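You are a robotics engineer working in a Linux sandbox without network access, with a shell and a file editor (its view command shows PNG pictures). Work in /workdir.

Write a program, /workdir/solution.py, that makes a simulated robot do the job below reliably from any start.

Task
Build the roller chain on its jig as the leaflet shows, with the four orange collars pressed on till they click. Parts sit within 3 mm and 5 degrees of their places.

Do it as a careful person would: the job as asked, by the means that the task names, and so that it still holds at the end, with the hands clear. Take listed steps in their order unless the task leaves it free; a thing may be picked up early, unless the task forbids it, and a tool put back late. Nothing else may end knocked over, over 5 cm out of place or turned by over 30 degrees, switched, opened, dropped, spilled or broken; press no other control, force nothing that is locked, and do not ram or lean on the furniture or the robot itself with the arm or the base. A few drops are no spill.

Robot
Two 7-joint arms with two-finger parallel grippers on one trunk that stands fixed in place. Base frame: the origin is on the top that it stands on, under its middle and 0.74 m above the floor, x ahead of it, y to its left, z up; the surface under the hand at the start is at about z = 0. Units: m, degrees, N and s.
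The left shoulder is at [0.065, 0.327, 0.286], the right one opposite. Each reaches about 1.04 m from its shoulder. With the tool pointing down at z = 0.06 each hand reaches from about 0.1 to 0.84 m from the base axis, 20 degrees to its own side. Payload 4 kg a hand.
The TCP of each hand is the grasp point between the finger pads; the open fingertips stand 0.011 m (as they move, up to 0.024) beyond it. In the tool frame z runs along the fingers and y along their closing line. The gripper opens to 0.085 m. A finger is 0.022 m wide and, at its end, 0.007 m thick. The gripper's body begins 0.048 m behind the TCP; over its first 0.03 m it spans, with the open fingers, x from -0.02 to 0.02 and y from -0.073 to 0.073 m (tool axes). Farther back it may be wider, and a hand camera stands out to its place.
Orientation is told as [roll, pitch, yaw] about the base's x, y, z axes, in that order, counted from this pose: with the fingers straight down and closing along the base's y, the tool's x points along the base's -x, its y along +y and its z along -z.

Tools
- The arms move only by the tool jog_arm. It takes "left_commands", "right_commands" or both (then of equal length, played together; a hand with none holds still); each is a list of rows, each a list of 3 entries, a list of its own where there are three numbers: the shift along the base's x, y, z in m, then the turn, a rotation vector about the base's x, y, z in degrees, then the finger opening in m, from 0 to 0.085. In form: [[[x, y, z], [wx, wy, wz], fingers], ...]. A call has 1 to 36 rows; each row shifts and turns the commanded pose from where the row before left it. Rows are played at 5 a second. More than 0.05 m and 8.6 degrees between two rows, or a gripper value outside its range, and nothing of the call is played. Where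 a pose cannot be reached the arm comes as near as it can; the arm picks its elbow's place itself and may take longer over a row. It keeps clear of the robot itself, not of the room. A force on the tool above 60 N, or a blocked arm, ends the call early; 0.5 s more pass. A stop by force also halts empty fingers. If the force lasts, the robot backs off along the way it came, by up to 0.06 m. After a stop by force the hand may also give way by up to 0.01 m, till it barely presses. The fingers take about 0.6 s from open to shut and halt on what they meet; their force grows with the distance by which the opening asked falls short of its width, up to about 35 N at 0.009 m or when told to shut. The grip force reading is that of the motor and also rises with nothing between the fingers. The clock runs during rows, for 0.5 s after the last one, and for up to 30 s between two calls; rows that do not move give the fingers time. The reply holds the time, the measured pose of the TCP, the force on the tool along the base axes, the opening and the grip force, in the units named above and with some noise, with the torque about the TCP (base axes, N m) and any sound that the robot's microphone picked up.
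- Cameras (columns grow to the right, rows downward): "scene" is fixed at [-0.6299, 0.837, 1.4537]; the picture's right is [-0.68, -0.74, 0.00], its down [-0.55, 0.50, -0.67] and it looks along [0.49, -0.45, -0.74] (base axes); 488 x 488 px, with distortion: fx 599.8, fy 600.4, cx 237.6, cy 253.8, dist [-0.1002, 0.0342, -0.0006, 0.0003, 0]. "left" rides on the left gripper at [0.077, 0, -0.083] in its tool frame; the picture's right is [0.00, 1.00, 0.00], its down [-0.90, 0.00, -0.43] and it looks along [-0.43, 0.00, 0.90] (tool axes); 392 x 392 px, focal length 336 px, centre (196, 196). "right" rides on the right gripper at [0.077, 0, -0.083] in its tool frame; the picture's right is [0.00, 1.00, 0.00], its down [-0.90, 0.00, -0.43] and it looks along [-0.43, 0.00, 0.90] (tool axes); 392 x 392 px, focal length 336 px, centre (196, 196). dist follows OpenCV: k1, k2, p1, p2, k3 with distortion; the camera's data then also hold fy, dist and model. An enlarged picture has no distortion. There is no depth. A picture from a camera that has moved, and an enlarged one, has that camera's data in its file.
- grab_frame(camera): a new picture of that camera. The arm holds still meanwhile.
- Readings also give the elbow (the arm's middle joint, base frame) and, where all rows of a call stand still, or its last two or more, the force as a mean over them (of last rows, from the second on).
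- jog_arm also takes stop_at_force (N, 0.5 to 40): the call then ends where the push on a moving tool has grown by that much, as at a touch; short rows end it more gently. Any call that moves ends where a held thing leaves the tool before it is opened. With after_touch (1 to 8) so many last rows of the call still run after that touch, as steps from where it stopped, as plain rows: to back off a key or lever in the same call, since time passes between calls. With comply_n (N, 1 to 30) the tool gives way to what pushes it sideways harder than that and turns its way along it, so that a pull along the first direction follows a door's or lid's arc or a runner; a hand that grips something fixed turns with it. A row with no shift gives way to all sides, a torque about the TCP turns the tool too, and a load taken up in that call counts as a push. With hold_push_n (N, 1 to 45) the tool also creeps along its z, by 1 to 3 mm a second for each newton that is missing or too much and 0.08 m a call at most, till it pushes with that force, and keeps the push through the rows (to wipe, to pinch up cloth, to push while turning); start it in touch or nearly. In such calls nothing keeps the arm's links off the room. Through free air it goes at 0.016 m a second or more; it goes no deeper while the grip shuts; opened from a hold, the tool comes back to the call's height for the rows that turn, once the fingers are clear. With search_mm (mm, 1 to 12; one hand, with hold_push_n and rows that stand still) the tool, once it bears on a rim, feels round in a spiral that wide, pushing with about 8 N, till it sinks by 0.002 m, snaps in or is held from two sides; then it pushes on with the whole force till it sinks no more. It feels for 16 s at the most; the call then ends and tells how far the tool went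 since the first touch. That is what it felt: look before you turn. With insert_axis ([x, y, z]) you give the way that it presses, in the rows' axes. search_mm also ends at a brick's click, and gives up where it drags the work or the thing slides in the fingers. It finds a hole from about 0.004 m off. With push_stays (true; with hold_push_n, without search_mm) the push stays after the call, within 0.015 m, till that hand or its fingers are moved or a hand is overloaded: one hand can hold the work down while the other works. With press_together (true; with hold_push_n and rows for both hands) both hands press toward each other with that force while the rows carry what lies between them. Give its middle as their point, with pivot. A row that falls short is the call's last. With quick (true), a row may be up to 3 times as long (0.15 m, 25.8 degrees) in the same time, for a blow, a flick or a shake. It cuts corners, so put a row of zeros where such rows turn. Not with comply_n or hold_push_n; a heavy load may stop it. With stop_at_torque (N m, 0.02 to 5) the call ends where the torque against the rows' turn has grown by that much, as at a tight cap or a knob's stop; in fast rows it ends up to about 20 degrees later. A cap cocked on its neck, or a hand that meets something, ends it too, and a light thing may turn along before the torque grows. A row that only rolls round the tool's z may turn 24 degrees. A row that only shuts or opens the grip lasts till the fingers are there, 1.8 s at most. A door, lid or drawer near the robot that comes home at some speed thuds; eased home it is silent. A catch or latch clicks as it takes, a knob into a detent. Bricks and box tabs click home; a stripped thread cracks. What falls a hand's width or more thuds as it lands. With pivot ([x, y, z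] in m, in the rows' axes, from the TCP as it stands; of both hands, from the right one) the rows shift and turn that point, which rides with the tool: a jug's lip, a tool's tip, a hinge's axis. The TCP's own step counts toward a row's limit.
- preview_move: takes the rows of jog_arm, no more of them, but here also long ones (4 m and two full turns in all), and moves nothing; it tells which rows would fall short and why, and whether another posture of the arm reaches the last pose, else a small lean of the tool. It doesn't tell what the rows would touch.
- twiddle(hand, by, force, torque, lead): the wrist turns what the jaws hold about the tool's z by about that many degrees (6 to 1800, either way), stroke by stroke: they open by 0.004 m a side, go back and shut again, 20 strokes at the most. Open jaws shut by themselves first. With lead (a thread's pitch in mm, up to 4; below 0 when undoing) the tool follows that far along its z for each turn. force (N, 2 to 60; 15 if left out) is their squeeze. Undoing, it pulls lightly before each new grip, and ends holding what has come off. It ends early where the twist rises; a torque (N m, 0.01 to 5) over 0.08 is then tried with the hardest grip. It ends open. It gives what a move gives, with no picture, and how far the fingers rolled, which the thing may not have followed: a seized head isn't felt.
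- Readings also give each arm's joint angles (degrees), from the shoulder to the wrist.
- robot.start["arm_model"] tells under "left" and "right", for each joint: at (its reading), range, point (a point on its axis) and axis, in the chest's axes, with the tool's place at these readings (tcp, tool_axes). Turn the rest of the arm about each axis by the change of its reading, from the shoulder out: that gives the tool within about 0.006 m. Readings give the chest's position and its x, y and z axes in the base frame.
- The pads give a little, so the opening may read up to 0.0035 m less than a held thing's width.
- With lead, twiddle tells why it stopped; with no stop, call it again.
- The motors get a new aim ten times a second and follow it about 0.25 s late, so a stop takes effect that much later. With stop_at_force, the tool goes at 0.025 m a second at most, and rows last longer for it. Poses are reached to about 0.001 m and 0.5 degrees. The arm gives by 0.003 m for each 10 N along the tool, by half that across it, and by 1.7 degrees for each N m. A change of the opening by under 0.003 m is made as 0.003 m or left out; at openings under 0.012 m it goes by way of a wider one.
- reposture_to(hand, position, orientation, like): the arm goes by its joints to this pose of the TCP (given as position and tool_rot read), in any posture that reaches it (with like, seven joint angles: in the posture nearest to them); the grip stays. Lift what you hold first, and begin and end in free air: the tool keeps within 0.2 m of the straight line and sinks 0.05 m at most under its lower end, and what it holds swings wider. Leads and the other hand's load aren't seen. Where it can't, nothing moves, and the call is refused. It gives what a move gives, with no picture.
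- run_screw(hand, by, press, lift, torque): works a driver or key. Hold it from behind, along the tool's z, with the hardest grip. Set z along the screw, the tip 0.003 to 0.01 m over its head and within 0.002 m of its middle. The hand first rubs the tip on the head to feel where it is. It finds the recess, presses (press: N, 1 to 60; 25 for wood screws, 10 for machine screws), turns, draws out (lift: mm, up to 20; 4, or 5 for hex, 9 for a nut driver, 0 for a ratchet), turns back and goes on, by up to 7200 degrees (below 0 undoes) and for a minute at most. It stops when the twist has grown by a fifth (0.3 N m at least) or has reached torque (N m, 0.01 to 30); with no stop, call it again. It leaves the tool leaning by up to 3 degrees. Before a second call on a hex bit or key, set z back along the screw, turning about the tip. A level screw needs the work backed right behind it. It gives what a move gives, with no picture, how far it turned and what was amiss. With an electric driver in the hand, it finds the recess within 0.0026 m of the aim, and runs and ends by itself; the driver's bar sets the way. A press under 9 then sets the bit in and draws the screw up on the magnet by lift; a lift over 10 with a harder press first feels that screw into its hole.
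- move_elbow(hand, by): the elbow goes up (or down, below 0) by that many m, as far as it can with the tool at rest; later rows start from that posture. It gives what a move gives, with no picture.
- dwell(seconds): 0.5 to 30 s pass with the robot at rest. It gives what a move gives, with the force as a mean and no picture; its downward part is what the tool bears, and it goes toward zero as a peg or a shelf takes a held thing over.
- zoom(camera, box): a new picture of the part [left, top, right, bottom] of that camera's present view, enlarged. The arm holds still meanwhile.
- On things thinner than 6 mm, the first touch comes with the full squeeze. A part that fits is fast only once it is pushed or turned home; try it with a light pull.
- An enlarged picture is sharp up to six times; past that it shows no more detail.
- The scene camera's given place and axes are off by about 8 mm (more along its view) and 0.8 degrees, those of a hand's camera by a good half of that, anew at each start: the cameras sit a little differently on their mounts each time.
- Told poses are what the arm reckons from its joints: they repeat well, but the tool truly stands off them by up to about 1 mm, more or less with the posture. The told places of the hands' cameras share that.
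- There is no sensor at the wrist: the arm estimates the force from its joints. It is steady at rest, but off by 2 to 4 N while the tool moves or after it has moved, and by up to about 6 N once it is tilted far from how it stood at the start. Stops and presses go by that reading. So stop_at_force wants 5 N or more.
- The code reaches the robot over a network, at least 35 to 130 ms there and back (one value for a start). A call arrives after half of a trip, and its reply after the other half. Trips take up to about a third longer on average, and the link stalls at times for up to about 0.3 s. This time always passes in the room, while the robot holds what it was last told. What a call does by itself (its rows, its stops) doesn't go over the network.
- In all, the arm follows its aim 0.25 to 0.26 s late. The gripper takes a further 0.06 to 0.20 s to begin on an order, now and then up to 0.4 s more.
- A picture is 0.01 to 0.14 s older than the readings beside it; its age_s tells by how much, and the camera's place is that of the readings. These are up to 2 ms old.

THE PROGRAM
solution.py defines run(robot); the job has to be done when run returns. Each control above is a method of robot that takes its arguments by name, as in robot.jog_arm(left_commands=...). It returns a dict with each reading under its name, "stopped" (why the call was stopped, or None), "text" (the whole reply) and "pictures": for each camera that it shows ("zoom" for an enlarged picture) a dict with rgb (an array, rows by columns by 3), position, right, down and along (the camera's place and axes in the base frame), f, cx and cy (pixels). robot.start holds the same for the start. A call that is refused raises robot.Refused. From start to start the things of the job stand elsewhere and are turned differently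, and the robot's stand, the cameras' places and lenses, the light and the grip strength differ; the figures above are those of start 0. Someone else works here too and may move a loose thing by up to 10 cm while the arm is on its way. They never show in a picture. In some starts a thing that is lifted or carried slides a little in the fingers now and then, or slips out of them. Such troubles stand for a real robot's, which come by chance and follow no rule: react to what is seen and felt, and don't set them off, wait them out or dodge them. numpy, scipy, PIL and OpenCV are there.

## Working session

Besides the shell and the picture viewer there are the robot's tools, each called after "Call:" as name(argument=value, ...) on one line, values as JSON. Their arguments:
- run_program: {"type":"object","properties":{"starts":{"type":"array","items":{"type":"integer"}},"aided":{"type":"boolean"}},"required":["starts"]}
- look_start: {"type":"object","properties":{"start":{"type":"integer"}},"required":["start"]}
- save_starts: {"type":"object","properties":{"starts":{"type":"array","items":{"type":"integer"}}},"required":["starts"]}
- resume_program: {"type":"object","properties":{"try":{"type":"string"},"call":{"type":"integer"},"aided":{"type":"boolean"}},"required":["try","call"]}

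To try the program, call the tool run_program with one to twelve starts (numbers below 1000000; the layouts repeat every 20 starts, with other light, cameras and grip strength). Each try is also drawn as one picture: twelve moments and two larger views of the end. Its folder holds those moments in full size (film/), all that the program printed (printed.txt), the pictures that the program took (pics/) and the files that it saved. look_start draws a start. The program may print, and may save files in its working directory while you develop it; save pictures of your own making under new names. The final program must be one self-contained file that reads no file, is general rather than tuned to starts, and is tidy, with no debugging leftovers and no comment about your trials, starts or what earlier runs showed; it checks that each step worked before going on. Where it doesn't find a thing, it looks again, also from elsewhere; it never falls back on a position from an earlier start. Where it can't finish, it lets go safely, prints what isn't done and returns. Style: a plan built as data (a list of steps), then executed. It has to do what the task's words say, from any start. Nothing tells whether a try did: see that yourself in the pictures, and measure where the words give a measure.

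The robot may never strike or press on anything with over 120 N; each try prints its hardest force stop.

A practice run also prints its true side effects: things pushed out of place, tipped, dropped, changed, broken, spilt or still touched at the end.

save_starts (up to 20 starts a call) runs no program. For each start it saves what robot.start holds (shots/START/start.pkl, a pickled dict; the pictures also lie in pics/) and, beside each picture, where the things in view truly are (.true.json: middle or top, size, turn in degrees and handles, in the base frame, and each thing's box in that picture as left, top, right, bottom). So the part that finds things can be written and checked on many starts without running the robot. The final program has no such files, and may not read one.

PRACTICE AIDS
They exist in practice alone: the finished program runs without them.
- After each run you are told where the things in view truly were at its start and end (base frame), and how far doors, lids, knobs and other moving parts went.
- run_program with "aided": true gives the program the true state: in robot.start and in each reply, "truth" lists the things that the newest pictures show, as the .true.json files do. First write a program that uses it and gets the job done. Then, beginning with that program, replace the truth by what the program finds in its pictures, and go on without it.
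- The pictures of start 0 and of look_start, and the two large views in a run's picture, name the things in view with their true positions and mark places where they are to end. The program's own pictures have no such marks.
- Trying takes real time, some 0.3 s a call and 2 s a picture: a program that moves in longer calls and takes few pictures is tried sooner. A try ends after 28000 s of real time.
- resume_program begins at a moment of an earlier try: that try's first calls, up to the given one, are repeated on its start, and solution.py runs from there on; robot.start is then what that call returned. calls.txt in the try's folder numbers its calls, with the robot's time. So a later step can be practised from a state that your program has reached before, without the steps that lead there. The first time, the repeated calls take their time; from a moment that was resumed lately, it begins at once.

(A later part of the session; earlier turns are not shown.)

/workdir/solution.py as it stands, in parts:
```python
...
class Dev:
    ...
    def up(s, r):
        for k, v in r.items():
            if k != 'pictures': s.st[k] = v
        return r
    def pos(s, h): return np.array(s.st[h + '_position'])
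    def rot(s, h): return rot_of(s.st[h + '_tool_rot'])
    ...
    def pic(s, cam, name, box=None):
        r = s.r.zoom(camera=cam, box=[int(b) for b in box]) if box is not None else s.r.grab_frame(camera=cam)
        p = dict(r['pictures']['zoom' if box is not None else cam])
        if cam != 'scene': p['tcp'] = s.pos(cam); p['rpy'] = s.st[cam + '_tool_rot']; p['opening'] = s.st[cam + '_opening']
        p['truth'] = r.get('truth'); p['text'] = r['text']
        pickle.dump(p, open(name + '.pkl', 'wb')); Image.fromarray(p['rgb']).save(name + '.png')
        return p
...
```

```bash
cd /workdir; grep -v '^$' runs/009_start14/printed.txt | sed -e 's/no clear posture  from here/NP/g; s/short by /-/g; s/ m and [0-9.]* //g; s/row //g' | cut -c1-330
```

```text
repo left [-39.2, 5.6, 0, 96.4, 0.0, 78.0, -50.8] [-33.7, 5.4, 6.4, 96.5, -0.7, 78.1, -49.6] [0.3299 0.5504 0.33  ] t 10.4 None
repo right [0.0, 7.2, 0, 120.9, -0.0, 51.9, 0.0] [-0.7, 7.1, -0.3, 120.8, -0.2, 52.1, 0.6] [ 0.36   -0.3296  0.2005] t 18.6 None
0 0.093 0.175 -89.0 +y 10: OK | +y -10: OK
0 0.094 0.063 -89.0 +y 32: OK | +y -32: OK
0 0.154 0.064 -89.0 -y 52: OK | -y -52: OK | +y 26: OK | +y -26: OK
3 0.124 0.104 -101.0 +y 18: OK | +y -18: OK
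3 0.103 -0.006 -101.0 -y 48: 5, 6 (5: the robot's body; -0.012; NP; it does with the tool turned by [2.0, 10.0, 11.0]  about the base axes) | -y -48: 5, 6 (5: the robot's body; -0.012; NP; it does with the tool turned by [2.0, 10.0, 11.0]  about the base axes) | +y 42: OK | +y -42: OK
3 0.162 -0.017 -101.0 -y 40: OK | -y -40: OK | +y 34: OK | +y -34: OK
4 0.125 0.077 -89.0 +y 26: OK | +y -26: OK
4 0.128 -0.035 -89.0 -y 34: OK | -y -34: OK | +y 50: OK | +y -50: OK
4 0.188 -0.033 -89.0 -y 24: OK | -y -24: OK | +y 40: OK | +y -40: OK
7 0.117 0.102 -86.0 +y 24: OK | +y -24: OK
7 0.125 -0.01 -86.0 -y 38: OK | -y -38: OK | +y 48: OK | +y -48: OK
7 0.185 -0.006 -86.0 -y 28: OK | -y -28: OK | +y 36: OK | +y -36: OK
9 0.114 0.074 -71.0 -y 50: OK | -y -50: OK | +y 34: OK | +y -34: OK
9 0.151 -0.031 -71.0 -y 26: OK | -y -26: OK
9 0.17 0.094 -71.0 -y 38: OK | -y -38: OK | +y 24: OK | +y -24: OK
10 0.068 0.171 -81.0 +y 14: OK | +y -14: OK
11 0.171 0.096 -107.0 +y 12: OK | +y -12: OK
11 0.137 -0.011 -107.0 -y 48: OK | -y -48: OK | +y 36: OK | +y -36: OK
11 0.195 -0.028 -107.0 -y 36: OK | -y -36: OK | +y 24: OK | +y -24: OK
12 0.133 0.101 -84.0 +y 22: OK | +y -22: OK
12 0.144 -0.01 -84.0 -y 36: OK | -y -36: OK | +y 46: OK | +y -46: OK
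13 0.149 0.085 -100.0 +y 18: OK | +y -18: OK
13 0.13 -0.025 -100.0 -y 42: OK | -y -42: OK | +y 42: OK | +y -42: OK
13 0.189 -0.035 -100.0 -y 30: OK | -y -30: OK | +y 32: OK | +y -32: OK
14 0.094 0.064 -83.0 +y 34: OK | +y -34: OK
14 0.109 -0.047 -83.0 -y 32: OK | -y -32: OK
14 0.153 0.072 -83.0 -y 48: OK | -y -48: OK | +y 26: OK | +y -26: OK
14 0.168 -0.039 -83.0 -y 24: OK | -y -24: OK | +y 50: OK | +y -50: OK
15 0.107 0.097 -71.0 -y 54: OK | -y -54: OK | +y 30: OK | +y -30: OK
15 0.144 -0.009 -71.0 -y 30: OK | -y -30: OK | +y 54: OK | +y -54: OK
17 0.172 -0.007 -99.0 -y 40: OK | -y -40: OK | +y 32: OK | +y -32: OK
```

```bash
cd /workdir; mkdir -p src; cat > src/a_head.py <<'EOF'
"""Builds the roller chain on its jig: pins, lower plates, inner links, upper plates, collars, pegs.

Parts are found and measured by fitting outline models to the hand cameras' pictures. Every part is
measured before the grip, again in the fingers, and once more in its seat before the next step begins.
Lengths are in m and angles in degrees; the tables of shapes are in mm.
"""
import itertools
import math
from collections import namedtuple

import cv2
import numpy as np
from scipy.spatial.transform import Rotation

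MM = 0.001
UP = np.array([0.0, 0.0, 1.0])


class Trouble(Exception):
    """A move or a check that failed; the step that met it may try again."""


# ---------------------------------------------------------------- geometry

def turn(axis, degrees):
    """Rotation matrix about the axis 'x', 'y' or 'z'."""
    c, s = math.cos(math.radians(degrees)), math.sin(math.radians(degrees))
    return np.array({'x': [[1, 0, 0], [0, c, -s], [0, s, c]],
                     'y': [[c, 0, s], [0, 1, 0], [-s, 0, c]],
                     'z': [[c, -s, 0], [s, c, 0], [0, 0, 1]]}[axis], float)


def unit(v):
    return v / np.maximum(np.linalg.norm(v, axis=-1, keepdims=True), 1e-12)


def heading(v):
    return math.degrees(math.atan2(v[1], v[0]))


def level(yaw):
    """The horizontal unit vector with that heading."""
    return turn('z', yaw)[:, 0]


def wrap(angle, period=360.0):
    return (angle + period / 2) % period - period / 2


def apart(a, b):
    """Horizontal distance."""
    return math.hypot(a[0] - b[0], a[1] - b[1])


class Pose:
    """A rigid placement: rotation matrix R and origin t."""

    def __init__(self, t=(0, 0, 0), R=None):
        self.t = np.array(t, float)
        self.R = np.eye(3) if R is None else np.array(R, float)

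    def __mul__(self, other):
        return Pose(self.t + self.R @ other.t, self.R @ other.R)

    def __call__(self, points):
        return np.asarray(points) @ self.R.T + self.t

    def inverse(self):
        return Pose(-self.R.T @ self.t, self.R.T)

    def shifted(self, by):
        return Pose(self.t + by, self.R)

    def nudged(self, twist, axes):
        """Shifted by twist[:3] and turned about its origin by twist[3:] (radians), both in the given axes."""
        return Pose(self.t + axes @ twist[:3], Rotation.from_rotvec(axes @ twist[3:]).as_matrix() @ self.R)

    @property
    def yaw(self):
        return heading(self.R[:, 0])

    @property
    def tilt(self):
        return math.degrees(math.acos(np.clip(self.R[2, 2], -1, 1)))

EOF
cat > src/b_shapes.py <<'EOF'

# ---------------------------------------------------------------- shapes

def block(z0, z1, r, hx=0.0, hy=0.0, x=0.0, y=0.0):
    """An upright prism on a rectangle of half sizes hx, hy grown by r: a cylinder, a link plate or a box."""
    return np.array([x, y, hx, hy, r, z0, z1]) * MM


def rim(z, r, hx=0.0, hy=0.0, x=0.0):
    """A level edge with the outline of a block."""
    return block(z, z, r, hx, hy, x)


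def rim_points(shape, spacing):
    """Points and tangents along a rim."""
    x, y, hx, hy, r, z, _ = shape
    points, tangents = [], []
    corners = np.array([[hx, hy], [-hx, hy], [-hx, -hy], [hx, -hy]])
    for k in range(4):
        n = max(3, round(r * math.pi / 2 / spacing)) if r else 0
        a = (k + (np.arange(n) + 0.5) / max(n, 1)) * math.pi / 2
        points.append(corners[k] + r * np.c_[np.cos(a), np.sin(a)])
        tangents.append(np.c_[-np.sin(a), np.cos(a)])
        side = corners[(k + 1) % 4] - corners[k]
        n = round(np.linalg.norm(side) / spacing / 2)
        share = (np.arange(n)[:, None] + 0.5) / max(n, 1)
        points.append(corners[k] + r * level(90 * (k + 1))[:2] + share * side)
        tangents.append(np.tile(unit(side), (n, 1)))
    points, tangents = np.vstack(points) + (x, y), np.vstack(tangents)
    return np.c_[points, np.full(len(points), z)], np.c_[tangents, np.zeros(len(points))]


def flank_points(shape, eye, spacing):
    """Points and tangents along the two upright lines where a block's side turns away from the eye."""
    x, y, hx, hy, r, z0, z1 = shape
    corners = np.array([[hx, hy], [-hx, hy], [-hx, -hy], [hx, -hy]]) + (x, y) - eye[:2]
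    reach = np.linalg.norm(corners, axis=1)
    n = int((z1 - z0) / spacing / 1.5)
    if n < 2 or reach.min() < r + 2 * MM:
        return np.zeros((0, 3)), np.zeros((0, 3))
    middle = math.atan2(y - eye[1], x - eye[0])
    bearing = wrap(np.arctan2(corners[:, 1], corners[:, 0]) - middle, 2 * math.pi)
    points = []
    for sign in (1, -1):
        graze = bearing + sign * np.arcsin(r / reach)
        k = np.argmax(sign * graze)
        foot = eye[:2] + math.sqrt(reach[k] ** 2 - r * r) * level(math.degrees(middle + graze[k]))[:2]
        points.append(np.c_[np.tile(foot, (n, 1)), z0 + (np.arange(n) + 0.5) / n * (z1 - z0)])
    return np.vstack(points), np.tile(UP, (2 * n, 1))


class Shape:
    """Solid blocks, and the rims and flanks that show as edges in a picture."""

    def __init__(self, blocks, rims=(), flanks=(), spacing=1.2 * MM):
        self.blocks, self.flanks, self.spacing = list(blocks), list(flanks), spacing
        sampled = [rim_points(shape, spacing) for shape in rims] or [(np.zeros((0, 3)),) * 2]
        self.points, self.tangents = (np.vstack(part) for part in zip(*sampled))
        extents = np.array([[b[0] + s * (b[2] + b[4]), b[1] + s * (b[3] + b[4]), b[5 if s < 0 else 6]]
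                            for b in self.blocks for s in (-1, 1)])
        self.corners = np.array(list(itertools.product(*zip(extents.min(0), extents.max(0)))))
        self.middle, self.size = self.corners.mean(0), np.ptp(self.corners, axis=0)

    def edges(self, eye):
        parts = [(self.points, self.tangents)] + [flank_points(b, eye, self.spacing) for b in self.flanks]
        return tuple(np.vstack(part) for part in zip(*parts))

    def hides(self, points, eye, grow):
        """Which points lie behind the blocks, grown by so much, as seen from the eye."""
        hidden = np.zeros(len(points), bool)
        rays = eye - points
        rays[np.abs(rays) < 1e-9] = 1e-9
        for x, y, hx, hy, r, z0, z1 in self.blocks:
            low = np.array([x - hx - r, y - hy - r, z0]) - grow
            high = np.array([x + hx + r, y + hy + r, z1]) + grow
            a, b = (low - points) / rays, (high - points) / rays
            enter, leave = np.minimum(a, b).max(1).clip(0), np.maximum(a, b).min(1).clip(None, 1)
            k = np.flatnonzero((enter < leave) & ~hidden)
            steps = enter[k, None] + (leave - enter)[k, None] * np.linspace(0.02, 0.98, 9)
            q = np.abs(points[k, None, :2] + steps[..., None] * rays[k, None, :2] - (x, y)) - (hx, hy)
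            depth = np.linalg.norm(q.clip(0), axis=2) + q.max(2).clip(None, 0) - r
            hidden[k] = depth.min(1) < grow
        return hidden


Body = namedtuple('Body', 'shape pose')


def fingertip(opening):
    """How far the fingertips stand beyond the TCP."""
    return 0.024 - 0.057 + math.sqrt(0.057 ** 2 - (opening / 2 - 0.006) ** 2)


def gripper_shape(opening):
    half, tip = opening / 2 / MM, fingertip(opening) / MM
    return Shape([part for s in (1, -1) for part in (
        block(tip - 40, tip, 0, 11, 4, y=s * (half + 4.5)),
        block(tip - 40, tip - 12, 0, 9, 8, y=s * (half + 12)),
        block(-80, tip - 38, 0, 20, 30, y=s * (half + 27)))])

EOF
cat > src/d_vision.py <<'EOF'

# ---------------------------------------------------------------- vision

Fit = namedtuple('Fit', 'pose score count')


class View:
    """A hand camera's picture, with the camera's place corrected by its measured mount."""

    def __init__(self, picture, mount, gripper):
        axes = np.column_stack([picture['right'], picture['down'], picture['along']])
        self.told = Pose(picture['position'], Rotation.from_matrix(axes).as_matrix())
        self.camera = self.told * mount
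        self.gripper = gripper
        self.focal, self.centre = picture['f'], np.array([picture['cx'], picture['cy']]) - 0.5
        self.rgb = np.asarray(picture['rgb'], np.float32)
        self.size = self.rgb.shape[0]
        self.smooth = cv2.GaussianBlur(self.tone(self.rgb), (0, 0), 0.8)
        self.fields = {}

    @staticmethod
    def tone(rgb):
        """Brightness scale on which edges count about alike in light and dark parts."""
        return 20 * np.sqrt(rgb + 12)

    def project(self, points):
        local = self.camera.inverse()(points)
        depth = np.maximum(local[..., 2], 1e-3)
        return self.centre + self.focal * local[..., :2] / depth[..., None], depth

    def ray(self, pixels):
        flat = (np.asarray(pixels, float) - self.centre) / self.focal
        return np.concatenate([flat, np.ones_like(flat[..., :1])], axis=-1) @ self.camera.R.T

    def at_height(self, pixels, z):
        ray = self.ray(pixels)
        return self.camera.t + ray * ((z - self.camera.t[2]) / np.minimum(ray[..., 2:], -1e-3))

    def clear(self, points, others=(), margin=3):
        """Which points are in the picture and hidden neither by the fingers nor by the other bodies."""
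        pixels, depth = self.project(points)
        clear = (depth > 0.02) & (pixels.min(1) > margin) & (pixels.max(1) < self.size - 1 - margin)
        for body, grow in [(self.gripper, 1.2 * MM)] + [(other, -0.1 * MM) for other in others]:
            back = body.pose.inverse()
            clear[clear] = ~body.shape.hides(back(points[clear]), back(self.camera.t), grow)
        return clear

    def outline(self, body, others=()):
        """The body's visible edge points: places, pixels, unit normals in the picture, depths."""
        points, tangents = body.shape.edges(body.pose.inverse()(self.camera.t))
        points, tangents = body.pose(points), tangents @ body.pose.R.T
        keep = self.clear(points, [body, *others])
        points, tangents = points[keep], tangents[keep]
        pixels, depth = self.project(points)
        along = unit(self.project(points + 1e-4 * tangents)[0] - pixels)
        return points, pixels, np.c_[-along[:, 1], along[:, 0]], depth

    def sample(self, image, pixels):
        flat = pixels.reshape(len(pixels), -1, 2).astype(np.float32)
        values = cv2.remap(image, flat[..., 0], flat[..., 1], cv2.INTER_LINEAR, borderMode=cv2.BORDER_REPLICATE)
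        return values.reshape(*pixels.shape[:-1], -1)

    def edge_offsets(self, pixels, normals, width):
        """For each point, the offset in pixels to the likeliest edge along its normal, and that edge's weight."""
        reach = math.ceil(width) + 2
        steps = np.arange(-reach, reach + 1.0)
        tangents = np.c_[normals[:, 1], -normals[:, 0]]
        line = pixels[:, None] + steps[:, None] * normals[:, None]
        profile = sum(self.sample(self.smooth, line + k * tangents[:, None]) for k in (-1.5, 0, 1.5)) / 3
        slope = np.linalg.norm(profile[:, 2:] - profile[:, :-2], axis=2) / 2
        before, here, after = slope[:, :-2], slope[:, 1:-1], slope[:, 2:]
        steps = steps[2:-2]
        merit = np.sqrt(here) * ((here >= before) & (here > after)) * np.exp(-(steps / width) ** 2)
        rows, best = np.arange(len(pixels)), merit.argmax(1)
        a, b, c = before[rows, best], here[rows, best], after[rows, best]
        offsets = steps[best] + (0.5 * (a - c) / np.minimum(a - 2 * b + c, -1e-6)).clip(-0.5, 0.5)
        return offsets, (merit.max(1) > 0) * b ** 2 / (b ** 2 + 4.0 ** 2)

    def field(self, shrink):
        """Edge directions as doubled angles, of length up to 1, in the picture shrunk by a whole factor."""
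        if shrink not in self.fields:
            side = self.size // shrink
            small = cv2.resize(self.smooth[:side * shrink, :side * shrink], (side, side), interpolation=cv2.INTER_AREA)
            dx, dy = (cv2.Sobel(small, cv2.CV_32F, *order, scale=1 / 8) for order in ((1, 0), (0, 1)))
            xx, yy, xy = (dx * dx).sum(2), (dy * dy).sum(2), (dx * dy).sum(2)
            field = np.dstack([xx - yy, 2 * xy]) / (xx + yy + 5.0 ** 2)[..., None]
            self.fields[shrink] = cv2.GaussianBlur(field, (0, 0), 0.6)
        return self.fields[shrink]


def sweep(view, shape, poses, reach, others=(), slide=UP):
    """Tries the poses at all shifts up to reach, square to slide; returns (merit, pose) of each, best first."""
    found = []
    for pose in poses:
        points, pixels, normals, depth = view.outline(Body(shape, pose), others)
        if len(points) < 12:
            continue
        scale = view.focal / depth.mean()
        shrink = max(1, round(scale * 0.6 * MM))
        span = math.ceil(reach * scale / shrink)
        field = np.pad(view.field(shrink), ((span + 1,) * 2, (span + 1,) * 2, (0, 0)))
        cells = np.round((pixels + 0.5) / shrink - 0.5).astype(int) + 1
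        doubled = np.c_[normals[:, 0] ** 2 - normals[:, 1] ** 2, 2 * normals[:, 0] * normals[:, 1]].astype(np.float32)
        some = slice(None, None, 1 + len(points) // 160)
        merit = sum(field[v:v + 2 * span + 1, u:u + 2 * span + 1] @ d for (u, v), d in zip(cells[some], doubled[some]))
        v, u = np.unravel_index(merit.argmax(), merit.shape)
        middle = points.mean(0)
        ray = view.ray(view.project(middle)[0] + shrink * np.array([u - span, v - span]))
        moved = view.camera.t + ray * ((middle - view.camera.t) @ slide / (ray @ slide))
        found.append((merit.max() / (len(cells[some]) + 8), pose.shifted(moved - middle)))
    return sorted(found, key=lambda item: -item[0])


def edge_equations(view, body, others, width):
    """One equation for each edge point: place, its pull per m of shift, offset in m, weight and agreement."""
    points, pixels, normals, depth = view.outline(body, others)
    if len(points) == 0:
        return points, points, depth, depth, depth
    scale = view.focal / depth
    window = max(1.8, width * scale.mean())
    offsets, strength = view.edge_offsets(pixels, normals, window)
    slant = (normals * (pixels - view.centre)).sum(1) / view.focal
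    pull = np.c_[normals, -slant] @ view.camera.R.T
    weight = strength / (1 + (offsets / (0.45 * window)) ** 2) ** 2
    agreement = strength * (np.abs(offsets) < np.maximum(0.9, 0.25 * MM * scale))
    return points, pull, offsets / scale, weight, agreement


def twist_rows(points, pull, origin, axes):
    return np.c_[pull @ axes, np.cross(points - origin, pull) @ axes]


def spread(shift, angle):
    """How far a pose is expected to be off: three shifts in mm and three turns in degrees."""
    return np.r_[np.array(shift) * MM, np.radians(angle)]


EDGE_NOISE = 0.25 * MM
WIDTHS = (1.5 * MM, 1.0 * MM, 0.7 * MM, 0.5 * MM, 0.35 * MM, 0.35 * MM)
STANDING = spread((10, 10, 0.4), (0.1, 0.1, 10))


def refine(views, shape, pose, sigma=STANDING, others=(), axes=np.eye(3), widths=WIDTHS):
    """Fits a shape's edges to the pictures' edges; the score is the share of them that was found."""
    total, agreement = np.zeros(6), []
    for width in widths:
        parts = [edge_equations(view, Body(shape, pose), others, width) for view in views]
        points, pull, offset, weight, agreement = (np.concatenate(part) for part in zip(*parts))
        rows = twist_rows(points, pull, pose.t, axes)
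        weighted = rows.T * weight / EDGE_NOISE ** 2
        step = np.linalg.solve(weighted @ rows + np.diag(sigma ** -2), weighted @ offset - total / sigma ** 2)
        total += step
        pose = pose.nudged(step, axes)
    return Fit(pose, sum(agreement) / (len(agreement) + 5), len(agreement))

EOF
cat > src/e_arm.py <<'EOF'

# ---------------------------------------------------------------- arms

SHOULDERS = {'left': np.array([0.06, 0.33, 0.286]), 'right': np.array([0.06, -0.33, 0.286])}
UPPER_ARM, FOREARM, HAND = 0.4208, 0.3144, 0.3095
NEAREST, FARTHEST = 0.252, 0.712
FINGERS_DOWN = np.diag([-1.0, 1.0, -1.0])
CAMERA_ON_TOOL = Pose((0.077, 0, -0.083), turn('y', -25.5) @ turn('z', 90))
WIDE_OPEN = 0.085


class Aim(namedtuple('Aim', 'position yaw lean')):
    """A tool pose whose closing line is level. With a positive lean the camera is on the high side."""

    @property
    def pose(self):
        return Pose(self.position, turn('z', self.yaw) @ turn('y', self.lean) @ FINGERS_DOWN)

    def shifted(self, by):
        return self._replace(position=self.position + by)

    def at_height(self, z):
        return self.shifted((z - self.position[2]) * UP)


def wrist_offset(side, pose):
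    return pose.t - HAND * pose.R[:, 2] - SHOULDERS[side]


def joint_angles(side, pose):
    """The posture with the elbow straight up that reaches a tool pose."""
    wrist = wrist_offset(side, pose)
    span = np.linalg.norm(wrist)

    def corner(a, b, across):
        return math.degrees(math.acos(np.clip((a * a + b * b - across * across) / (2 * a * b), -1, 1)))

    elbow = 180 - corner(UPPER_ARM, FOREARM, span)
    shoulder = 90 - math.degrees(math.asin(wrist[2] / span)) - corner(UPPER_ARM, span, FOREARM)
    rest = (turn('z', heading(wrist)) @ turn('y', shoulder + elbow)).T @ pose.R @ turn('z', 180)
    sign = 1 if side == 'left' else -1
    return [-sign * heading(wrist), shoulder, 0.0, elbow, sign * heading(rest[:, 2]),
            Pose(R=rest).tilt, sign * heading((-rest[2, 0], rest[2, 1]))]


def strain(side, aim):
    """How awkward a pose is for an arm, in the same measure as degrees of lean; infinite if out of reach."""
    pose = aim.pose
    wrist = wrist_offset(side, pose)
    span = np.linalg.norm(wrist)
    if not NEAREST <= span <= FARTHEST:
        return math.inf
    joints = joint_angles(side, pose)
    hand = pose(np.array([[0, 0.06, -0.06], [0, -0.06, -0.06], [0.085, 0, -0.085], [0, 0, -0.15], [0, 0, -HAND]]))
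    own, other = SHOULDERS[side], SHOULDERS['right' if side == 'left' else 'left']
    over_mast = own + wrist * np.clip(-own[1] / (wrist[1] or 1e-9), 0, 1)
    margins = [(min(apart(p, own) for p in hand) - 0.072) / 0.03,
               (min(apart(p, other) for p in hand) - 0.16) / 0.04,
               (min(apart(p, (0, 0)) for p in [*hand, over_mast]) - 0.10) / 0.04,
               (span - NEAREST) / 0.025, (FARTHEST - span) / 0.05, (108 - abs(joints[0])) / 10,
               (joints[5] - 12) / 15, (112 - joints[5]) / 10, (160 - abs(joints[6])) / 35]
    return math.inf if min(margins) < 0 else 8 * sum(max(0, 1 - margin) ** 2 for margin in margins)


class Arm:
    """One arm with its gripper and camera. Both arms share the newest readings."""

    def __init__(self, robot, readings, side):
        self.robot, self.readings, self.side = robot, readings, side
        self.grip = WIDE_OPEN
        self.mount = Pose()

    def read(self, name):
        return self.readings[f'{self.side}_{name}']

    def note(self, reply):
        self.readings.update((key, value) for key, value in reply.items() if key != 'pictures')
        return reply

    @property
    def pose(self):
        turned = Rotation.from_euler('xyz', self.read('tool_rot'), degrees=True).as_matrix()
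        return Pose(self.read('position'), turned @ FINGERS_DOWN)

    @property
    def aim(self):
        """The present pose; its yaw counts whole turns the way the last joint does."""
        _, lean, yaw = self.read('tool_rot')
        roll = self.read('joint angles')[6] * (1 if self.side == 'left' else -1)
        rough = heading(wrist_offset(self.side, self.pose)) - 180 - roll
        return Aim(self.pose.t, rough + wrap(yaw - rough), lean)

    def unwound(self, aim):
        """The same pose, with the yaw at which the last joint is within its range."""
        roll = joint_angles(self.side, aim.pose)[6] * (1 if self.side == 'left' else -1)
        rough = heading(wrist_offset(self.side, aim.pose)) - 180 - roll
        return aim._replace(yaw=rough + wrap(aim.yaw - rough))

    def path(self, start, goal, step, swing=7.5):
        """Poses from start to goal, bent round the zone that is too near the shoulder and the last joint's stop."""
        distance = np.linalg.norm(goal.position - start.position)
        count = max(1, math.ceil(max(distance / step, math.hypot(goal.yaw - start.yaw, goal.lean - start.lean) / swing)))
        aims = []
        for share in np.arange(1, count) / count:
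            aim = Aim(*(a + share * (b - a) for a, b in zip(start, goal)))
            wrist = wrist_offset(self.side, aim.pose)
            lacking = math.sqrt(max(0, (NEAREST - 0.003) ** 2 - wrist[2] ** 2)) - math.hypot(*wrist[:2])
            aim = aim.shifted(max(0, lacking) * level(heading(wrist)))
            if distance > 0.1:
                aim = aim._replace(yaw=np.clip(aim.yaw, heading(wrist) - 355, heading(wrist) - 5))
            aims.append(aim)
        return aims + [goal]

    def rows(self, aims, split=True):
        rows, last = [], self.pose
        for aim in aims:
            pose = aim.pose
            shift, twist = pose.t - last.t, Rotation.from_matrix(pose.R @ last.R.T).as_rotvec(degrees=True)
            parts = 1 + int(max(np.linalg.norm(shift) / 0.048, np.linalg.norm(twist) / 8.4)) if split else 1
            rows += [[(shift / parts).tolist(), (twist / parts).tolist(), self.grip]] * parts
            last = pose
        return rows

    def jog(self, rows, **options):
        return self.note(self.robot.jog_arm(**{f'{self.side}_commands': rows}, **options))

    def move(self, goal, step=0.04, **options):
        """Goes to the goal; returns the reply of the call that ended the move."""
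        rows = self.rows(self.path(self.aim, goal, step))
        for first in range(0, len(rows), 36):
            reply = self.jog(rows[first:first + 36], **options)
            if reply['stopped']:
                break
        return reply

    def set_grip(self, opening):
        self.grip = float(opening)
        still = [[0, 0, 0], [0, 0, 0], self.grip]
        return self.jog([still] * 2)

    def look(self, points=None, margin=0.0):
        """A new picture, enlarged to hold the points with a margin round them if points are given."""
        if points is None:
            picture = self.robot.grab_frame(camera=self.side)['pictures'][self.side]
        else:
            local = (self.pose * CAMERA_ON_TOOL * self.mount).inverse()(points)
            depth = local[:, 2:].clip(0.03)
            pixels, border = 196 + 336 * local[:, :2] / depth, 336 * margin / depth
            low, high = (pixels - border).min(0).clip(0, 392), (pixels + border).max(0).clip(0, 392)
            side = int(np.clip((high - low).max(), 72, 392))
            left, top = (int(v) for v in np.clip((low + high - side) / 2, 0, 392 - side))
            picture = self.robot.zoom(camera=self.side, box=[left, top, left + side, top + side])['pictures']['zoom']
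        return View(picture, self.mount, Body(gripper_shape(self.read('opening')), self.pose))

EOF
cat > src/dev.py <<'EOF'

# ================= development hooks =================
import pickle, os, sys, time
np.set_printoptions(precision=4, suppress=True, linewidth=160)
_LOG = open('log.txt', 'w') if os.environ.get('OFFLINE') is None else sys.stdout
_N = {'call': 0, 'view': 0, 'clock': 0}
def log(*a):
    print(f"[{_N['call']:4d} {_N['clock']:6.1f}]", *a, file=_LOG); _LOG.flush()
def mm(v): return np.round(np.array(v) * 1000, 2).tolist()
class Spy:
    def __init__(s, robot): s.r = robot; s.start = robot.start; s.Refused = robot.Refused; s.truth = robot.start.get('truth')
    def __getattr__(s, name):
        def call(**kw):
            _N['call'] += 1
            r = getattr(s.r, name)(**kw)
            _N['clock'] = r.get('clock', _N['clock'])
            if r.get('truth'): s.truth = r['truth']
            extra = [l for l in r['text'].split('\n') if not l.startswith(('left_', 'right_', 'left joints', 'right joints', 'chest', 'clock', 'every row', 'pictures'))]
            if name not in ('zoom', 'grab_frame') and (extra or r['stopped']): log('   >', name, r['stopped'], '|', ' / '.join(extra)[:400])
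            return r
        return call
_view_init = View.__init__
def _spy_view(self, picture, mount, gripper):
    _view_init(self, picture, mount, gripper)
    self.n = _N['view']; _N['view'] += 1
    if os.environ.get('OFFLINE') is None:
        ok, png = cv2.imencode('.png', np.asarray(picture['rgb']))
        pickle.dump(dict(pic={k: v for k, v in picture.items() if k != 'rgb'}, png=png, mount=(mount.t, mount.R), tool=(gripper.pose.t, gripper.pose.R), blocks=gripper.shape.blocks, call=_N['call']), open(f'v{self.n:03d}.pkl', 'wb'))
View.__init__ = _spy_view
def load_view(run, n, mount=None):
    d = pickle.load(open(f'{run}/v{n:03d}.pkl', 'rb'))
    v = View(dict(d['pic'], rgb=cv2.imdecode(d['png'], cv2.IMREAD_UNCHANGED)), mount or Pose(*d['mount']), Body(Shape(d['blocks']), Pose(*d['tool'])))
    v.n = n; v.call = d['call']
    return v
def overlay(view, bodies, others=(), k=2):
    im = cv2.resize(view.rgb.astype(np.uint8), None, fx=k, fy=k, interpolation=cv2.INTER_CUBIC)
    for b in bodies:
        for u, v in view.outline(b, [o for o in list(bodies) + list(others) if o is not b])[1]:
            cv2.circle(im, (int(((u + .5) * k - .5) * 16), int(((v + .5) * k - .5) * 16)), 14, (255, 0, 255), -1, cv2.LINE_AA, 4)
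    cv2.putText(im, str(view.n), (4, 22), 0, 0.8, (255, 0, 0), 2)
    return im
def things(truth, name): return [t for t in truth if t['name'] == name]
EOF
cat > body.py <<'EOF'
def run(robot):
    robot = Spy(robot)
    rd = dict(robot.start); L, R = Arm(robot, rd, 'left'), Arm(robot, rd, 'right')
    T = robot.start['truth']
    def go(a, aim):
        aim = a.unwound(aim); errs = []
        for k in range(3):
            a.move(aim); errs.append((mm(a.pose.t - aim.position), round(a.aim.yaw - aim.yaw, 1), round(a.aim.lean - aim.lean, 1)))
        log(a.side, np.round(aim.position, 3), round(aim.yaw), aim.lean, 'strain %.1f' % strain(a.side, aim), errs)
    def box(c, s): return np.array([c]), s / 2
    for a, y in ((L, 0.55), (R, -0.5)):
        aim = Aim(np.array([0.33, y, 0.33]), -120, 0)
        a.note(robot.reposture_to(hand=a.side, position=aim.position.tolist(), orientation=[0, 0, -120], like=joint_angles(a.side, aim.pose)))
    jig = np.array(things(T, 'chain jig')[0]['centre'])
    info = []
    def snap(a, tag, c, s):
        v = a.look(*box(c, s)); info.append((v.n, a.side, tag, list(c)))
    pin = np.array(things(T, 'chain pin')[1]['centre']); col = np.array(things(T, 'snap collar')[1]['centre']); peg = np.array(things(T, 'carrier peg')[0]['centre'])
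    for yaw, lean in ((-60, 0), (-150, -20), (-270, 15)):
        go(L, Aim(pin + [0, 0, 0.09], yaw, lean)); snap(L, 'pin', pin, 0.05); snap(L, 'pintop', pin + [0, 0, 0.022], 0.02)
        go(L, Aim(col + [0, 0, 0.085], yaw, lean)); snap(L, 'collar', col, 0.03)
        go(L, Aim(peg + [0, 0, 0.085], yaw, lean)); snap(L, 'peg', peg + [0, 0, 0.012], 0.04)
    for a, sgn in ((L, 1), (R, -1)):
        post = jig + [0, sgn * 0.125, 0.005]; spike = jig + [0, sgn * 0.075, 0.0]
        for z, yaw, lean, dx in ((0.10, -90, 0, 0), (0.10, -180, 0, 0), (0.10, -270, 0, 0), (0.25, -270, 0, 0), (0.25, -120, 0, 0), (0.12, -180, 0, -0.07), (0.08, -180, -25, 0)):
            go(a, Aim(np.array([post[0] + dx + 0.01, post[1] - sgn * 0.025, z]), yaw, lean)); snap(a, 'jig', (post + spike) / 2, 0.11)
            if z < 0.2 and dx == 0: snap(a, 'post', post, 0.036); snap(a, 'spike', spike, 0.025)
        a.move(a.aim.at_height(0.2))
        if a is L: go(a, Aim(np.array([0.33, 0.55, 0.33]), -120, 0))
    lk = np.array(things(T, 'inner link')[1]['centre']); pl = np.array(things(T, 'outer plate')[2]['centre'])
    for yaw, lean in ((-90, 0), (-180, -25), (-270, 20)):
        go(R, Aim(lk + [0, 0, 0.09], yaw, lean)); snap(R, 'link', lk, 0.09)
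        go(R, Aim(pl + [0, 0, 0.09], yaw, lean)); snap(R, 'plate', pl, 0.09)
    pickle.dump((info, T), open('info.pkl', 'wb'))
EOF
cat src/a_head.py src/b_shapes.py src/d_vision.py src/e_arm.py src/dev.py body.py > solution.py; python3 -c "
import json; L=json.load(open('layouts.json')); print(L['7'])"
```

```text
{'chain jig': [[0.27, 0.02, -90.0]], 'chain pin': [[0.362, 0.449, -82.0], [0.369, 0.398, -12.0], [0.376, 0.346, 58.0], [0.383, 0.294, 128.0]], 'carrier peg': [[0.427, 0.414, 98.0], [0.436, 0.345, 98.0]], 'outer plate': [[0.177, -0.228, -86.0], [0.185, -0.34, -86.0], [0.237, -0.224, -86.0], [0.245, -0.336, -86.0]], 'inner link': [[0.37, -0.214, -105.0], [0.39, -0.33, -100.0], [0.518, -0.295, -119.0]], 'snap collar': [[0.307, 0.442, 98.0], [0.314, 0.39, 98.0]]}
```

Call:
run_program(starts=[11], aided=true)

```text
start 11: the program ran to its end; ended at 142 s after 142 calls; force stops 0; side effects: none; picture: runs/010_start11/film.png
truly, at the start (base frame, m): chain jig middle [0.27, 0.02, 0.019], turned -90.0 degrees; chain pin middle [0.362, 0.415, 0.034], turned -88.0 degrees; chain pin middle [0.363, 0.363, 0.034], turned -18.0 degrees; chain pin middle [0.364, 0.311, 0.034], turned 52.0 degrees; chain pin middle [0.366, 0.259, 0.034], turned 122.0 degrees; carrier peg middle [0.423, 0.373, 0.04], turned 92.0 degrees; carrier peg middle [0.425, 0.304, 0.04], turned 92.0 degrees; outer plate middle [0.231, -0.234, 0.022], turned -107.0 degrees; outer plate middle [0.197, -0.341, 0.022], turned -107.0 degrees; outer plate middle [0.288, -0.251, 0.022], turned -107.0 degrees; outer plate middle [0.255, -0.358, 0.022], turned -107.0 degrees; inner link middle [0.412, -0.158, 0.015], turned -69.0 degrees; inner link middle [0.379,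 -0.383, 0.015], turned -107.0 degrees; inner link middle [0.501, -0.248, 0.015], turned -116.0 degrees; snap collar middle [0.307, 0.413, 0.015], turned 92.0 degrees; snap collar middle [0.308, 0.361, 0.015], turned 92.0 degrees
truly, at the end (base frame, m): chain jig middle [0.27, 0.02, 0.019], turned -90.0 degrees; chain pin middle [0.362, 0.415, 0.034], turned -88.0 degrees; chain pin middle [0.363, 0.363, 0.034], turned -18.0 degrees; chain pin middle [0.364, 0.311, 0.034], turned 52.0 degrees; chain pin middle [0.366, 0.259, 0.034], turned 122.0 degrees; carrier peg middle [0.423, 0.373, 0.04], turned 92.0 degrees; carrier peg middle [0.425, 0.304, 0.04], turned 92.0 degrees; outer plate middle [0.231, -0.234, 0.022], turned -107.0 degrees; outer plate middle [0.197, -0.341, 0.022], turned -107.0 degrees; outer plate middle [0.288, -0.251, 0.022], turned -107.0 degrees; outer plate middle [0.255, -0.358, 0.022], turned -107.0 degrees; inner link middle [0.412, -0.158, 0.015], turned -69.0 degrees; inner link middle [0.379, -0.383, 0.015], turned -107.0 degrees; inner link middle [0.501, -0.248, 0.015], turned -116.0 degrees; snap collar middle [0.307, 0.413, 0.015], turned 92.0 degrees; snap collar middle [0.308, 0.361, 0.015], turned 92.0 degrees
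```

```bash
cd /workdir; cut -c1-200 runs/010_start11/log.txt; cat runs/010_start11/pics/001_zoom.json
```

```text
[   5   16.4] left [0.363 0.363 0.124] -60 0 strain 0.0 [([0.0, -0.1, -0.9], 0.1, 0.3), ([-0.3, -0.1, 0.3], -0.1, 0.1), ([0.9, -0.2, 0.5], -0.1, -0.2)]
[  10   19.2] left [0.308 0.361 0.1  ] -60 0 strain 0.0 [([-0.6, 0.2, 0.6], 0.0, -0.2), ([0.4, -0.2, -0.4], 0.0, 0.1), ([-0.4, 0.1, -0.3], -0.1, -0.2)]
[  14   22.0] left [0.423 0.373 0.125] -60 0 strain 0.0 [([1.1, 0.2, -0.1], -0.0, 0.2), ([-0.3, 0.4, -0.4], 0.5, 0.0), ([-0.6, -0.5, 0.7], -0.1, 0.2)]
[  18   26.8] left [0.363 0.363 0.124] -150 -20 strain 0.0 [([-0.2, 0.4, 0.1], -0.3, 0.1), ([-0.1, 0.4, 0.2], 0.2, -0.3), ([-0.2, 0.3, 0.0], -0.2, 0.1)]
[  23   29.5] left [0.308 0.361 0.1  ] -150 -20 strain 0.0 [([0.0, -0.8, -0.3], 0.3, 0.1), ([0.8, 0.6, -0.4], 0.3, 0.0), ([-0.6, -0.2, 0.6], -0.3, -0.4)]
[  27   32.3] left [0.423 0.373 0.125] -150 -20 strain 0.0 [([0.0, -0.7, -0.2], -0.3, 0.1), ([0.2, 0.5, 0.6], 0.3, 0.2), ([-0.2, -0.3, -0.7], -0.4, -0.2)]
[  31   37.9] left [0.363 0.363 0.124] -270 15 strain 0.0 [([0.0, 0.7, 0.7], 0.3, 0.2), ([0.6, -0.8, -0.7], 0.3, 0.3), ([-0.5, -0.3, 0.8], -0.3, -0.2)]
[  36   40.5] left [0.308 0.361 0.1  ] -270 15 strain 0.8 [([-0.4, -0.1, -0.4], -0.3, -0.2), ([0.5, 0.2, 0.0], 0.4, 0.0), ([0.3, 0.2, 0.0], 0.3, 0.3)]
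[  40   43.4] left [0.423 0.373 0.125] -270 15 strain 0.0 [([0.4, -0.4, 0.3], -0.3, 0.0), ([-0.6, 0.3, 0.4], -0.2, -0.2), ([0.1, -0.2, -0.8], 0.3, -0.1)]
[  44   50.6] left [0.28 0.12 0.1 ] -90 0 strain 0.5 [([0.4, 0.3, -0.6], -0.1, 0.1), ([0.5, 0.5, -0.4], -0.2, 0.0), ([0.1, -0.7, 0.5], 0.3, 0.0)]
[  50   55.5] left [0.28 0.12 0.1 ] -180 0 strain 0.0 [([-0.1, 0.8, 0.8], -0.0, 0.1), ([-0.7, 0.0, -0.4], -0.1, 0.1), ([0.6, 0.2, -0.4], -0.1, 0.1)]
[  56   60.3] left [0.28 0.12 0.1 ] -270 0 strain 0.0 [([0.1, 0.4, 0.1], 0.3, -0.3), ([0.1, 0.4, 0.1], -0.3, 0.0), ([-0.4, -0.8, 0.3], 0.1, -0.3)]
[  62   63.6] left [0.28 0.12 0.25] -270 0 strain 0.0 [([0.1, 0.2, -0.5], 0.1, 0.5), ([0.3, 0.0, -0.3], 0.1, -0.2), ([0.5, 0.3, 0.0], -0.2, -0.1)]
[  66   70.2] left [0.28 0.12 0.25] -120 0 strain 0.0 [([0.0, 0.2, 0.3], 0.1, -0.1), ([0.2, 0.3, 0.3], -0.1, -0.1), ([-0.2, -0.5, -0.9], -0.1, 0.2)]
[  70   74.2] left [0.21 0.12 0.12] -180 0 strain 0.0 [([-0.0, 0.4, 0.9], 0.1, -0.2), ([0.4, 0.0, -0.1], -0.3, 0.2), ([0.4, 0.0, 0.0], 0.2, 0.2)]
[  74   77.3] left [0.28 0.12 0.08] -180 -25 strain 0.0 [([-0.3, 0.5, -0.1], -0.1, -0.6), ([-0.8, -0.7, -0.2], -0.1, 0.1), ([0.6, 0.2, 0.0], -0.1, 0.0)]
[  81   83.2] left [0.33 0.55 0.33] -120 0 strain 0.0 [([-0.8, 0.4, -0.2], 0.2, -0.2), ([0.6, -0.8, -0.1], 0.1, 0.0), ([-0.4, -0.3, -0.3], 0.1, 0.0)]
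[  84   89.5] right [ 0.28 -0.08  0.1 ] -90 0 strain 0.0 [([0.4, -0.6, 0.7], 0.0, -0.1), ([-1.3, 0.3, -0.7], 0.0, -0.1), ([0.7, -0.2, -0.1], 0.0, 0.3)]
[  90   94.4] right [ 0.28 -0.08  0.1 ] -180 0 strain 0.0 [([-0.9, -0.0, 0.0], 0.0, 0.0), ([0.0, 0.4, 0.0], 0.2, -0.1), ([-0.3, -0.4, -0.1], 0.1, 0.4)]
[  96   99.4] right [ 0.28 -0.08  0.1 ] -270 0 strain 1.2 [([0.2, -0.4, 0.1], 0.0, -0.2), ([-0.7, -0.0, -0.1], -0.1, -0.2), ([0.8, 0.4, 0.1], -0.1, -0.2)]
[ 102  102.7] right [ 0.28 -0.08  0.25] -270 0 strain 1.2 [([-0.2, -0.7, 0.5], 0.0, 0.1), ([-0.4, 0.9, -0.8], 0.0, 0.3), ([-0.1, -0.7, 0.1], 0.0, 0.0)]
[ 106  108.9] right [ 0.28 -0.08  0.25] -120 0 strain 0.0 [([0.0, -0.2, 0.0], 0.2, 0.0), ([0.0, -0.2, -0.1], -0.0, 0.0), ([0.0, -0.2, 0.0], -0.0, 0.0)]
[ 110  112.7] right [ 0.21 -0.08  0.12] -180 0 strain 0.0 [([-0.0, -0.0, 0.3], -0.1, 0.2), ([0.2, -0.1, 0.1], 0.0, 0.1), ([0.3, -0.0, 0.1], 0.0, -0.2)]
[ 114  115.7] right [ 0.28 -0.08  0.08] -180 -25 strain 0.0 [([-0.5, 0.1, 0.3], 0.2, -0.1), ([0.4, 0.2, -0.5], -0.2, -0.1), ([-0.2, -0.1, 0.6], 0.0, 0.2)]
[ 121  122.0] right [ 0.379 -0.383  0.105] -90 0 strain 0.0 [([1.0, -0.1, -0.1], 0.2, -0.1), ([-0.3, 0.5, -0.4], 0.0, -0.2), ([0.2, -0.6, 0.1], -0.0, -0.1)]
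[ 125  125.2] right [ 0.288 -0.251  0.112] -90 0 strain 0.0 [([-0.5, -0.3, 0.2], -0.2, -0.1), ([0.4, 0.8, -0.1], -0.2, 0.1), ([-0.3, -0.1, -0.4], 0.4, -0.1)]
[ 129  130.0] right [ 0.379 -0.383  0.105] -180 -25 strain 0.0 [([-0.3, -0.2, 0.5], -0.3, 0.1), ([0.1, 0.7, 0.5], 0.3, 0.1), ([0.6, 0.1, -0.1], -0.2, 0.0)]
[ 133  133.2] right [ 0.288 -0.251  0.112] -180 -25 strain 0.0 [([-0.5, -0.1, -0.6], -0.1, 0.3), ([0.0, 0.0, 0.4], 0.1, -0.2), ([0.1, 0.1, 0.3], -0.3, -0.1)]
[ 137  138.2] right [ 0.379 -0.383  0.105] -270 20 strain 0.1 [([0.2, 0.1, 0.2], -0.1, 0.0), ([0.1, 0.1, 0.1], 0.2, -0.2), ([0.1, 0.1, -0.6], 0.3, 0.3)]
[ 141  141.4] right [ 0.288 -0.251  0.112] -270 20 strain 3.4 [([-0.3, 0.7, 0.2], 0.0, 0.2), ([0.6, -0.3, 0.0], -0.3, -0.2), ([-0.2, 0.1, -0.3], 0.1, 0.1)]cat: runs/010_start11/pics/001_zoom.json: No such file or directory
```

```bash
cd /workdir; ls runs/010_start11/pics | head -8; du -sh runs/010_start11; df -h . | tail -1; cat > body.py <<'EOF'
def run(robot):
    robot = Spy(robot)
    rd = dict(robot.start); a = Arm(robot, rd, 'right')
    a.move(a.unwound(Aim(np.array([0.33, -0.1, 0.15]), -90, 0)))
    p0 = a.pose.t.copy(); cmd = np.zeros(3)
    def t(tag, rows, n=1):
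        out = []
        for k in range(n):
            for rr in rows:
                a.jog([[list(map(float, r)), [0, 0, 0], 0.085] for r in rr]); cmd[:] += np.sum(rr, axis=0)
                out.append(' '.join('%.1f' % v for v in (a.pose.t - p0 - cmd) * 1000))
        log(tag, ' | '.join(out), rd['right_tool_rot'])
    def dw(n):
        out = []
        for k in range(n):
            a.note(robot.dwell(seconds=0.5)); out.append(' '.join('%.1f' % v for v in (a.pose.t - p0 - cmd) * 1000))
        log('dwell', ' | '.join(out))
    dw(4)
    t('zero', [[[0, 0, 0]]], 6)
    t('x+0.3', [[[0.0003, 0, 0]]], 10)
    dw(3)
    t('y+1', [[[0, 0.001, 0]]], 10)
    t('big', [[[0, 0.03, 0]] * 2, [[0, -0.03, 0]] * 2], 5)
    dw(3)
    t('big+rest', [[[0, 0.03, 0]] * 2 + [[0, 0, 0]] * 4, [[0, -0.03, 0]] * 2 + [[0, 0, 0]] * 4], 4)
    t('z-1.5x5', [[[0, 0, -0.0015]] * 5], 8)
EOF
cat src/a_head.py src/b_shapes.py src/d_vision.py src/e_arm.py src/dev.py body.py > solution.py
```

```text
000_left.json
000_left.png
000_right.json
000_right.png
000_scene.json
000_scene.png
008_zoom.json
008_zoom.png
19M	runs/010_start11
/dev/vda        252G  1.6G   80G   2% /
```

Call:
run_program(starts=[11])

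```text
start 11: the program ran to its end; ended at 71 s after 63 calls; force stops 0; side effects: none; picture: runs/011_start11/film.png
truly, at the start (base frame, m): chain jig middle [0.27, 0.02, 0.019], turned -90.0 degrees; chain pin middle [0.362, 0.415, 0.034], turned -88.0 degrees; chain pin middle [0.363, 0.363, 0.034], turned -18.0 degrees; chain pin middle [0.364, 0.311, 0.034], turned 52.0 degrees; chain pin middle [0.366, 0.259, 0.034], turned 122.0 degrees; carrier peg middle [0.423, 0.373, 0.04], turned 92.0 degrees; carrier peg middle [0.425, 0.304, 0.04], turned 92.0 degrees; outer plate middle [0.231, -0.234, 0.022], turned -107.0 degrees; outer plate middle [0.197, -0.341, 0.022], turned -107.0 degrees; outer plate middle [0.288, -0.251, 0.022], turned -107.0 degrees; outer plate middle [0.255, -0.358, 0.022], turned -107.0 degrees; inner link middle [0.412, -0.158, 0.015], turned -69.0 degrees; inner link middle [0.379, -0.383, 0.015], turned -107.0 degrees; inner link middle [0.501, -0.248, 0.015], turned -116.0 degrees; snap collar middle [0.307, 0.413, 0.015], turned 92.0 degrees; snap collar middle [0.308, 0.361, 0.015], turned 92.0 degrees
truly, at the end (base frame, m): chain jig middle [0.27, 0.02, 0.019], turned -90.0 degrees; chain pin middle [0.362, 0.415, 0.034], turned -88.0 degrees; chain pin middle [0.363, 0.363, 0.034], turned -18.0 degrees; chain pin middle [0.364, 0.311, 0.034], turned 52.0 degrees; chain pin middle [0.366, 0.259, 0.034], turned 122.0 degrees; carrier peg middle [0.423, 0.373, 0.04], turned 92.0 degrees; carrier peg middle [0.425, 0.304, 0.04], turned 92.0 degrees; outer plate middle [0.231, -0.234, 0.022], turned -107.0 degrees; outer plate middle [0.197, -0.341, 0.022], turned -107.0 degrees; outer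 plate middle [0.288, -0.251, 0.022], turned -107.0 degrees; outer plate middle [0.255, -0.358, 0.022], turned -107.0 degrees; inner link middle [0.412, -0.158, 0.015], turned -69.0 degrees; inner link middle [0.501, -0.248, 0.015], turned -116.0 degrees; snap collar middle [0.307, 0.413, 0.015], turned 92.0 degrees; snap collar middle [0.308, 0.361, 0.015], turned 92.0 degrees; snap collar middle [0.309, 0.309, 0.015], turned 92.0 degrees
```

```bash
cd /workdir; cat runs/011_start11/log.txt
```

```text
[   5    7.4] dwell 0.4 -0.2 -0.2 | 0.4 -0.2 -0.2 | 0.4 -0.1 -0.2 | 0.4 -0.2 -0.2
[  11   12.2] zero 0.4 -0.2 -0.2 | 0.4 -0.2 -0.2 | 0.4 -0.2 -0.2 | 0.4 -0.2 -0.2 | 0.4 -0.1 -0.2 | 0.4 -0.2 -0.2 [-0.2, -0.1, -89.9]
[  21   20.0] x+0.3 0.1 -0.2 -0.2 | -0.2 -0.2 -0.2 | 0.3 -0.6 -0.2 | -0.1 -0.6 -0.3 | 0.0 0.3 -0.3 | 0.8 -0.1 -0.4 | 0.4 -0.1 -0.5 | 0.2 -0.1 -0.5 | -0.1 -0.1 -0.5 | 0.3 -0.5 -0.3 [-0.2, -0.1, -89.9]
[  24   23.2] dwell 0.2 -0.5 -0.4 | 0.2 -0.4 -0.4 | 0.2 -0.5 -0.4
[  34   30.9] y+1 -0.1 -0.4 -0.4 | 0.2 -0.2 -0.4 | -0.2 -0.1 -0.6 | 0.4 -0.3 0.4 | 0.1 0.3 0.3 | 0.3 0.3 0.2 | 0.4 -0.8 0.2 | 0.0 -0.5 0.1 | 0.5 -0.5 0.1 | 0.2 -0.0 -0.1 [-0.2, -0.1, -89.9]
[  44   40.7] big -0.9 0.1 -0.4 | 0.5 -0.5 -0.4 | -0.5 -0.5 -0.4 | -0.4 -0.7 -0.1 | -0.7 0.3 -0.5 | -0.3 -1.1 -0.1 | -0.1 0.2 0.2 | 0.2 -0.5 -0.2 | -0.1 0.6 -0.2 | 0.0 -0.1 -0.1 [0.0, 0.3, -89.9]
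[  47   43.8] dwell -0.1 -0.2 -0.4 | -0.1 -0.2 -0.3 | -0.1 -0.2 -0.3
[  55   58.0] big+rest -0.1 -0.1 -0.2 | 0.0 0.1 -0.3 | 0.2 -0.1 -0.1 | 0.1 -0.0 -0.3 | -0.2 -0.0 0.0 | 0.2 -0.5 -0.3 | 0.1 -0.2 -0.2 | 0.0 -0.3 -0.1 [-0.1, 0.2, -89.9]
[  63   70.6] z-1.5x5 0.4 -0.2 0.1 | 0.4 -0.2 0.1 | 0.0 -0.2 0.1 | 0.1 0.3 0.4 | 0.3 -0.2 -0.2 | 0.4 -0.2 -0.2 | 0.0 0.2 -0.3 | -0.1 -0.0 0.1 [-0.1, 0.2, -89.9]
```

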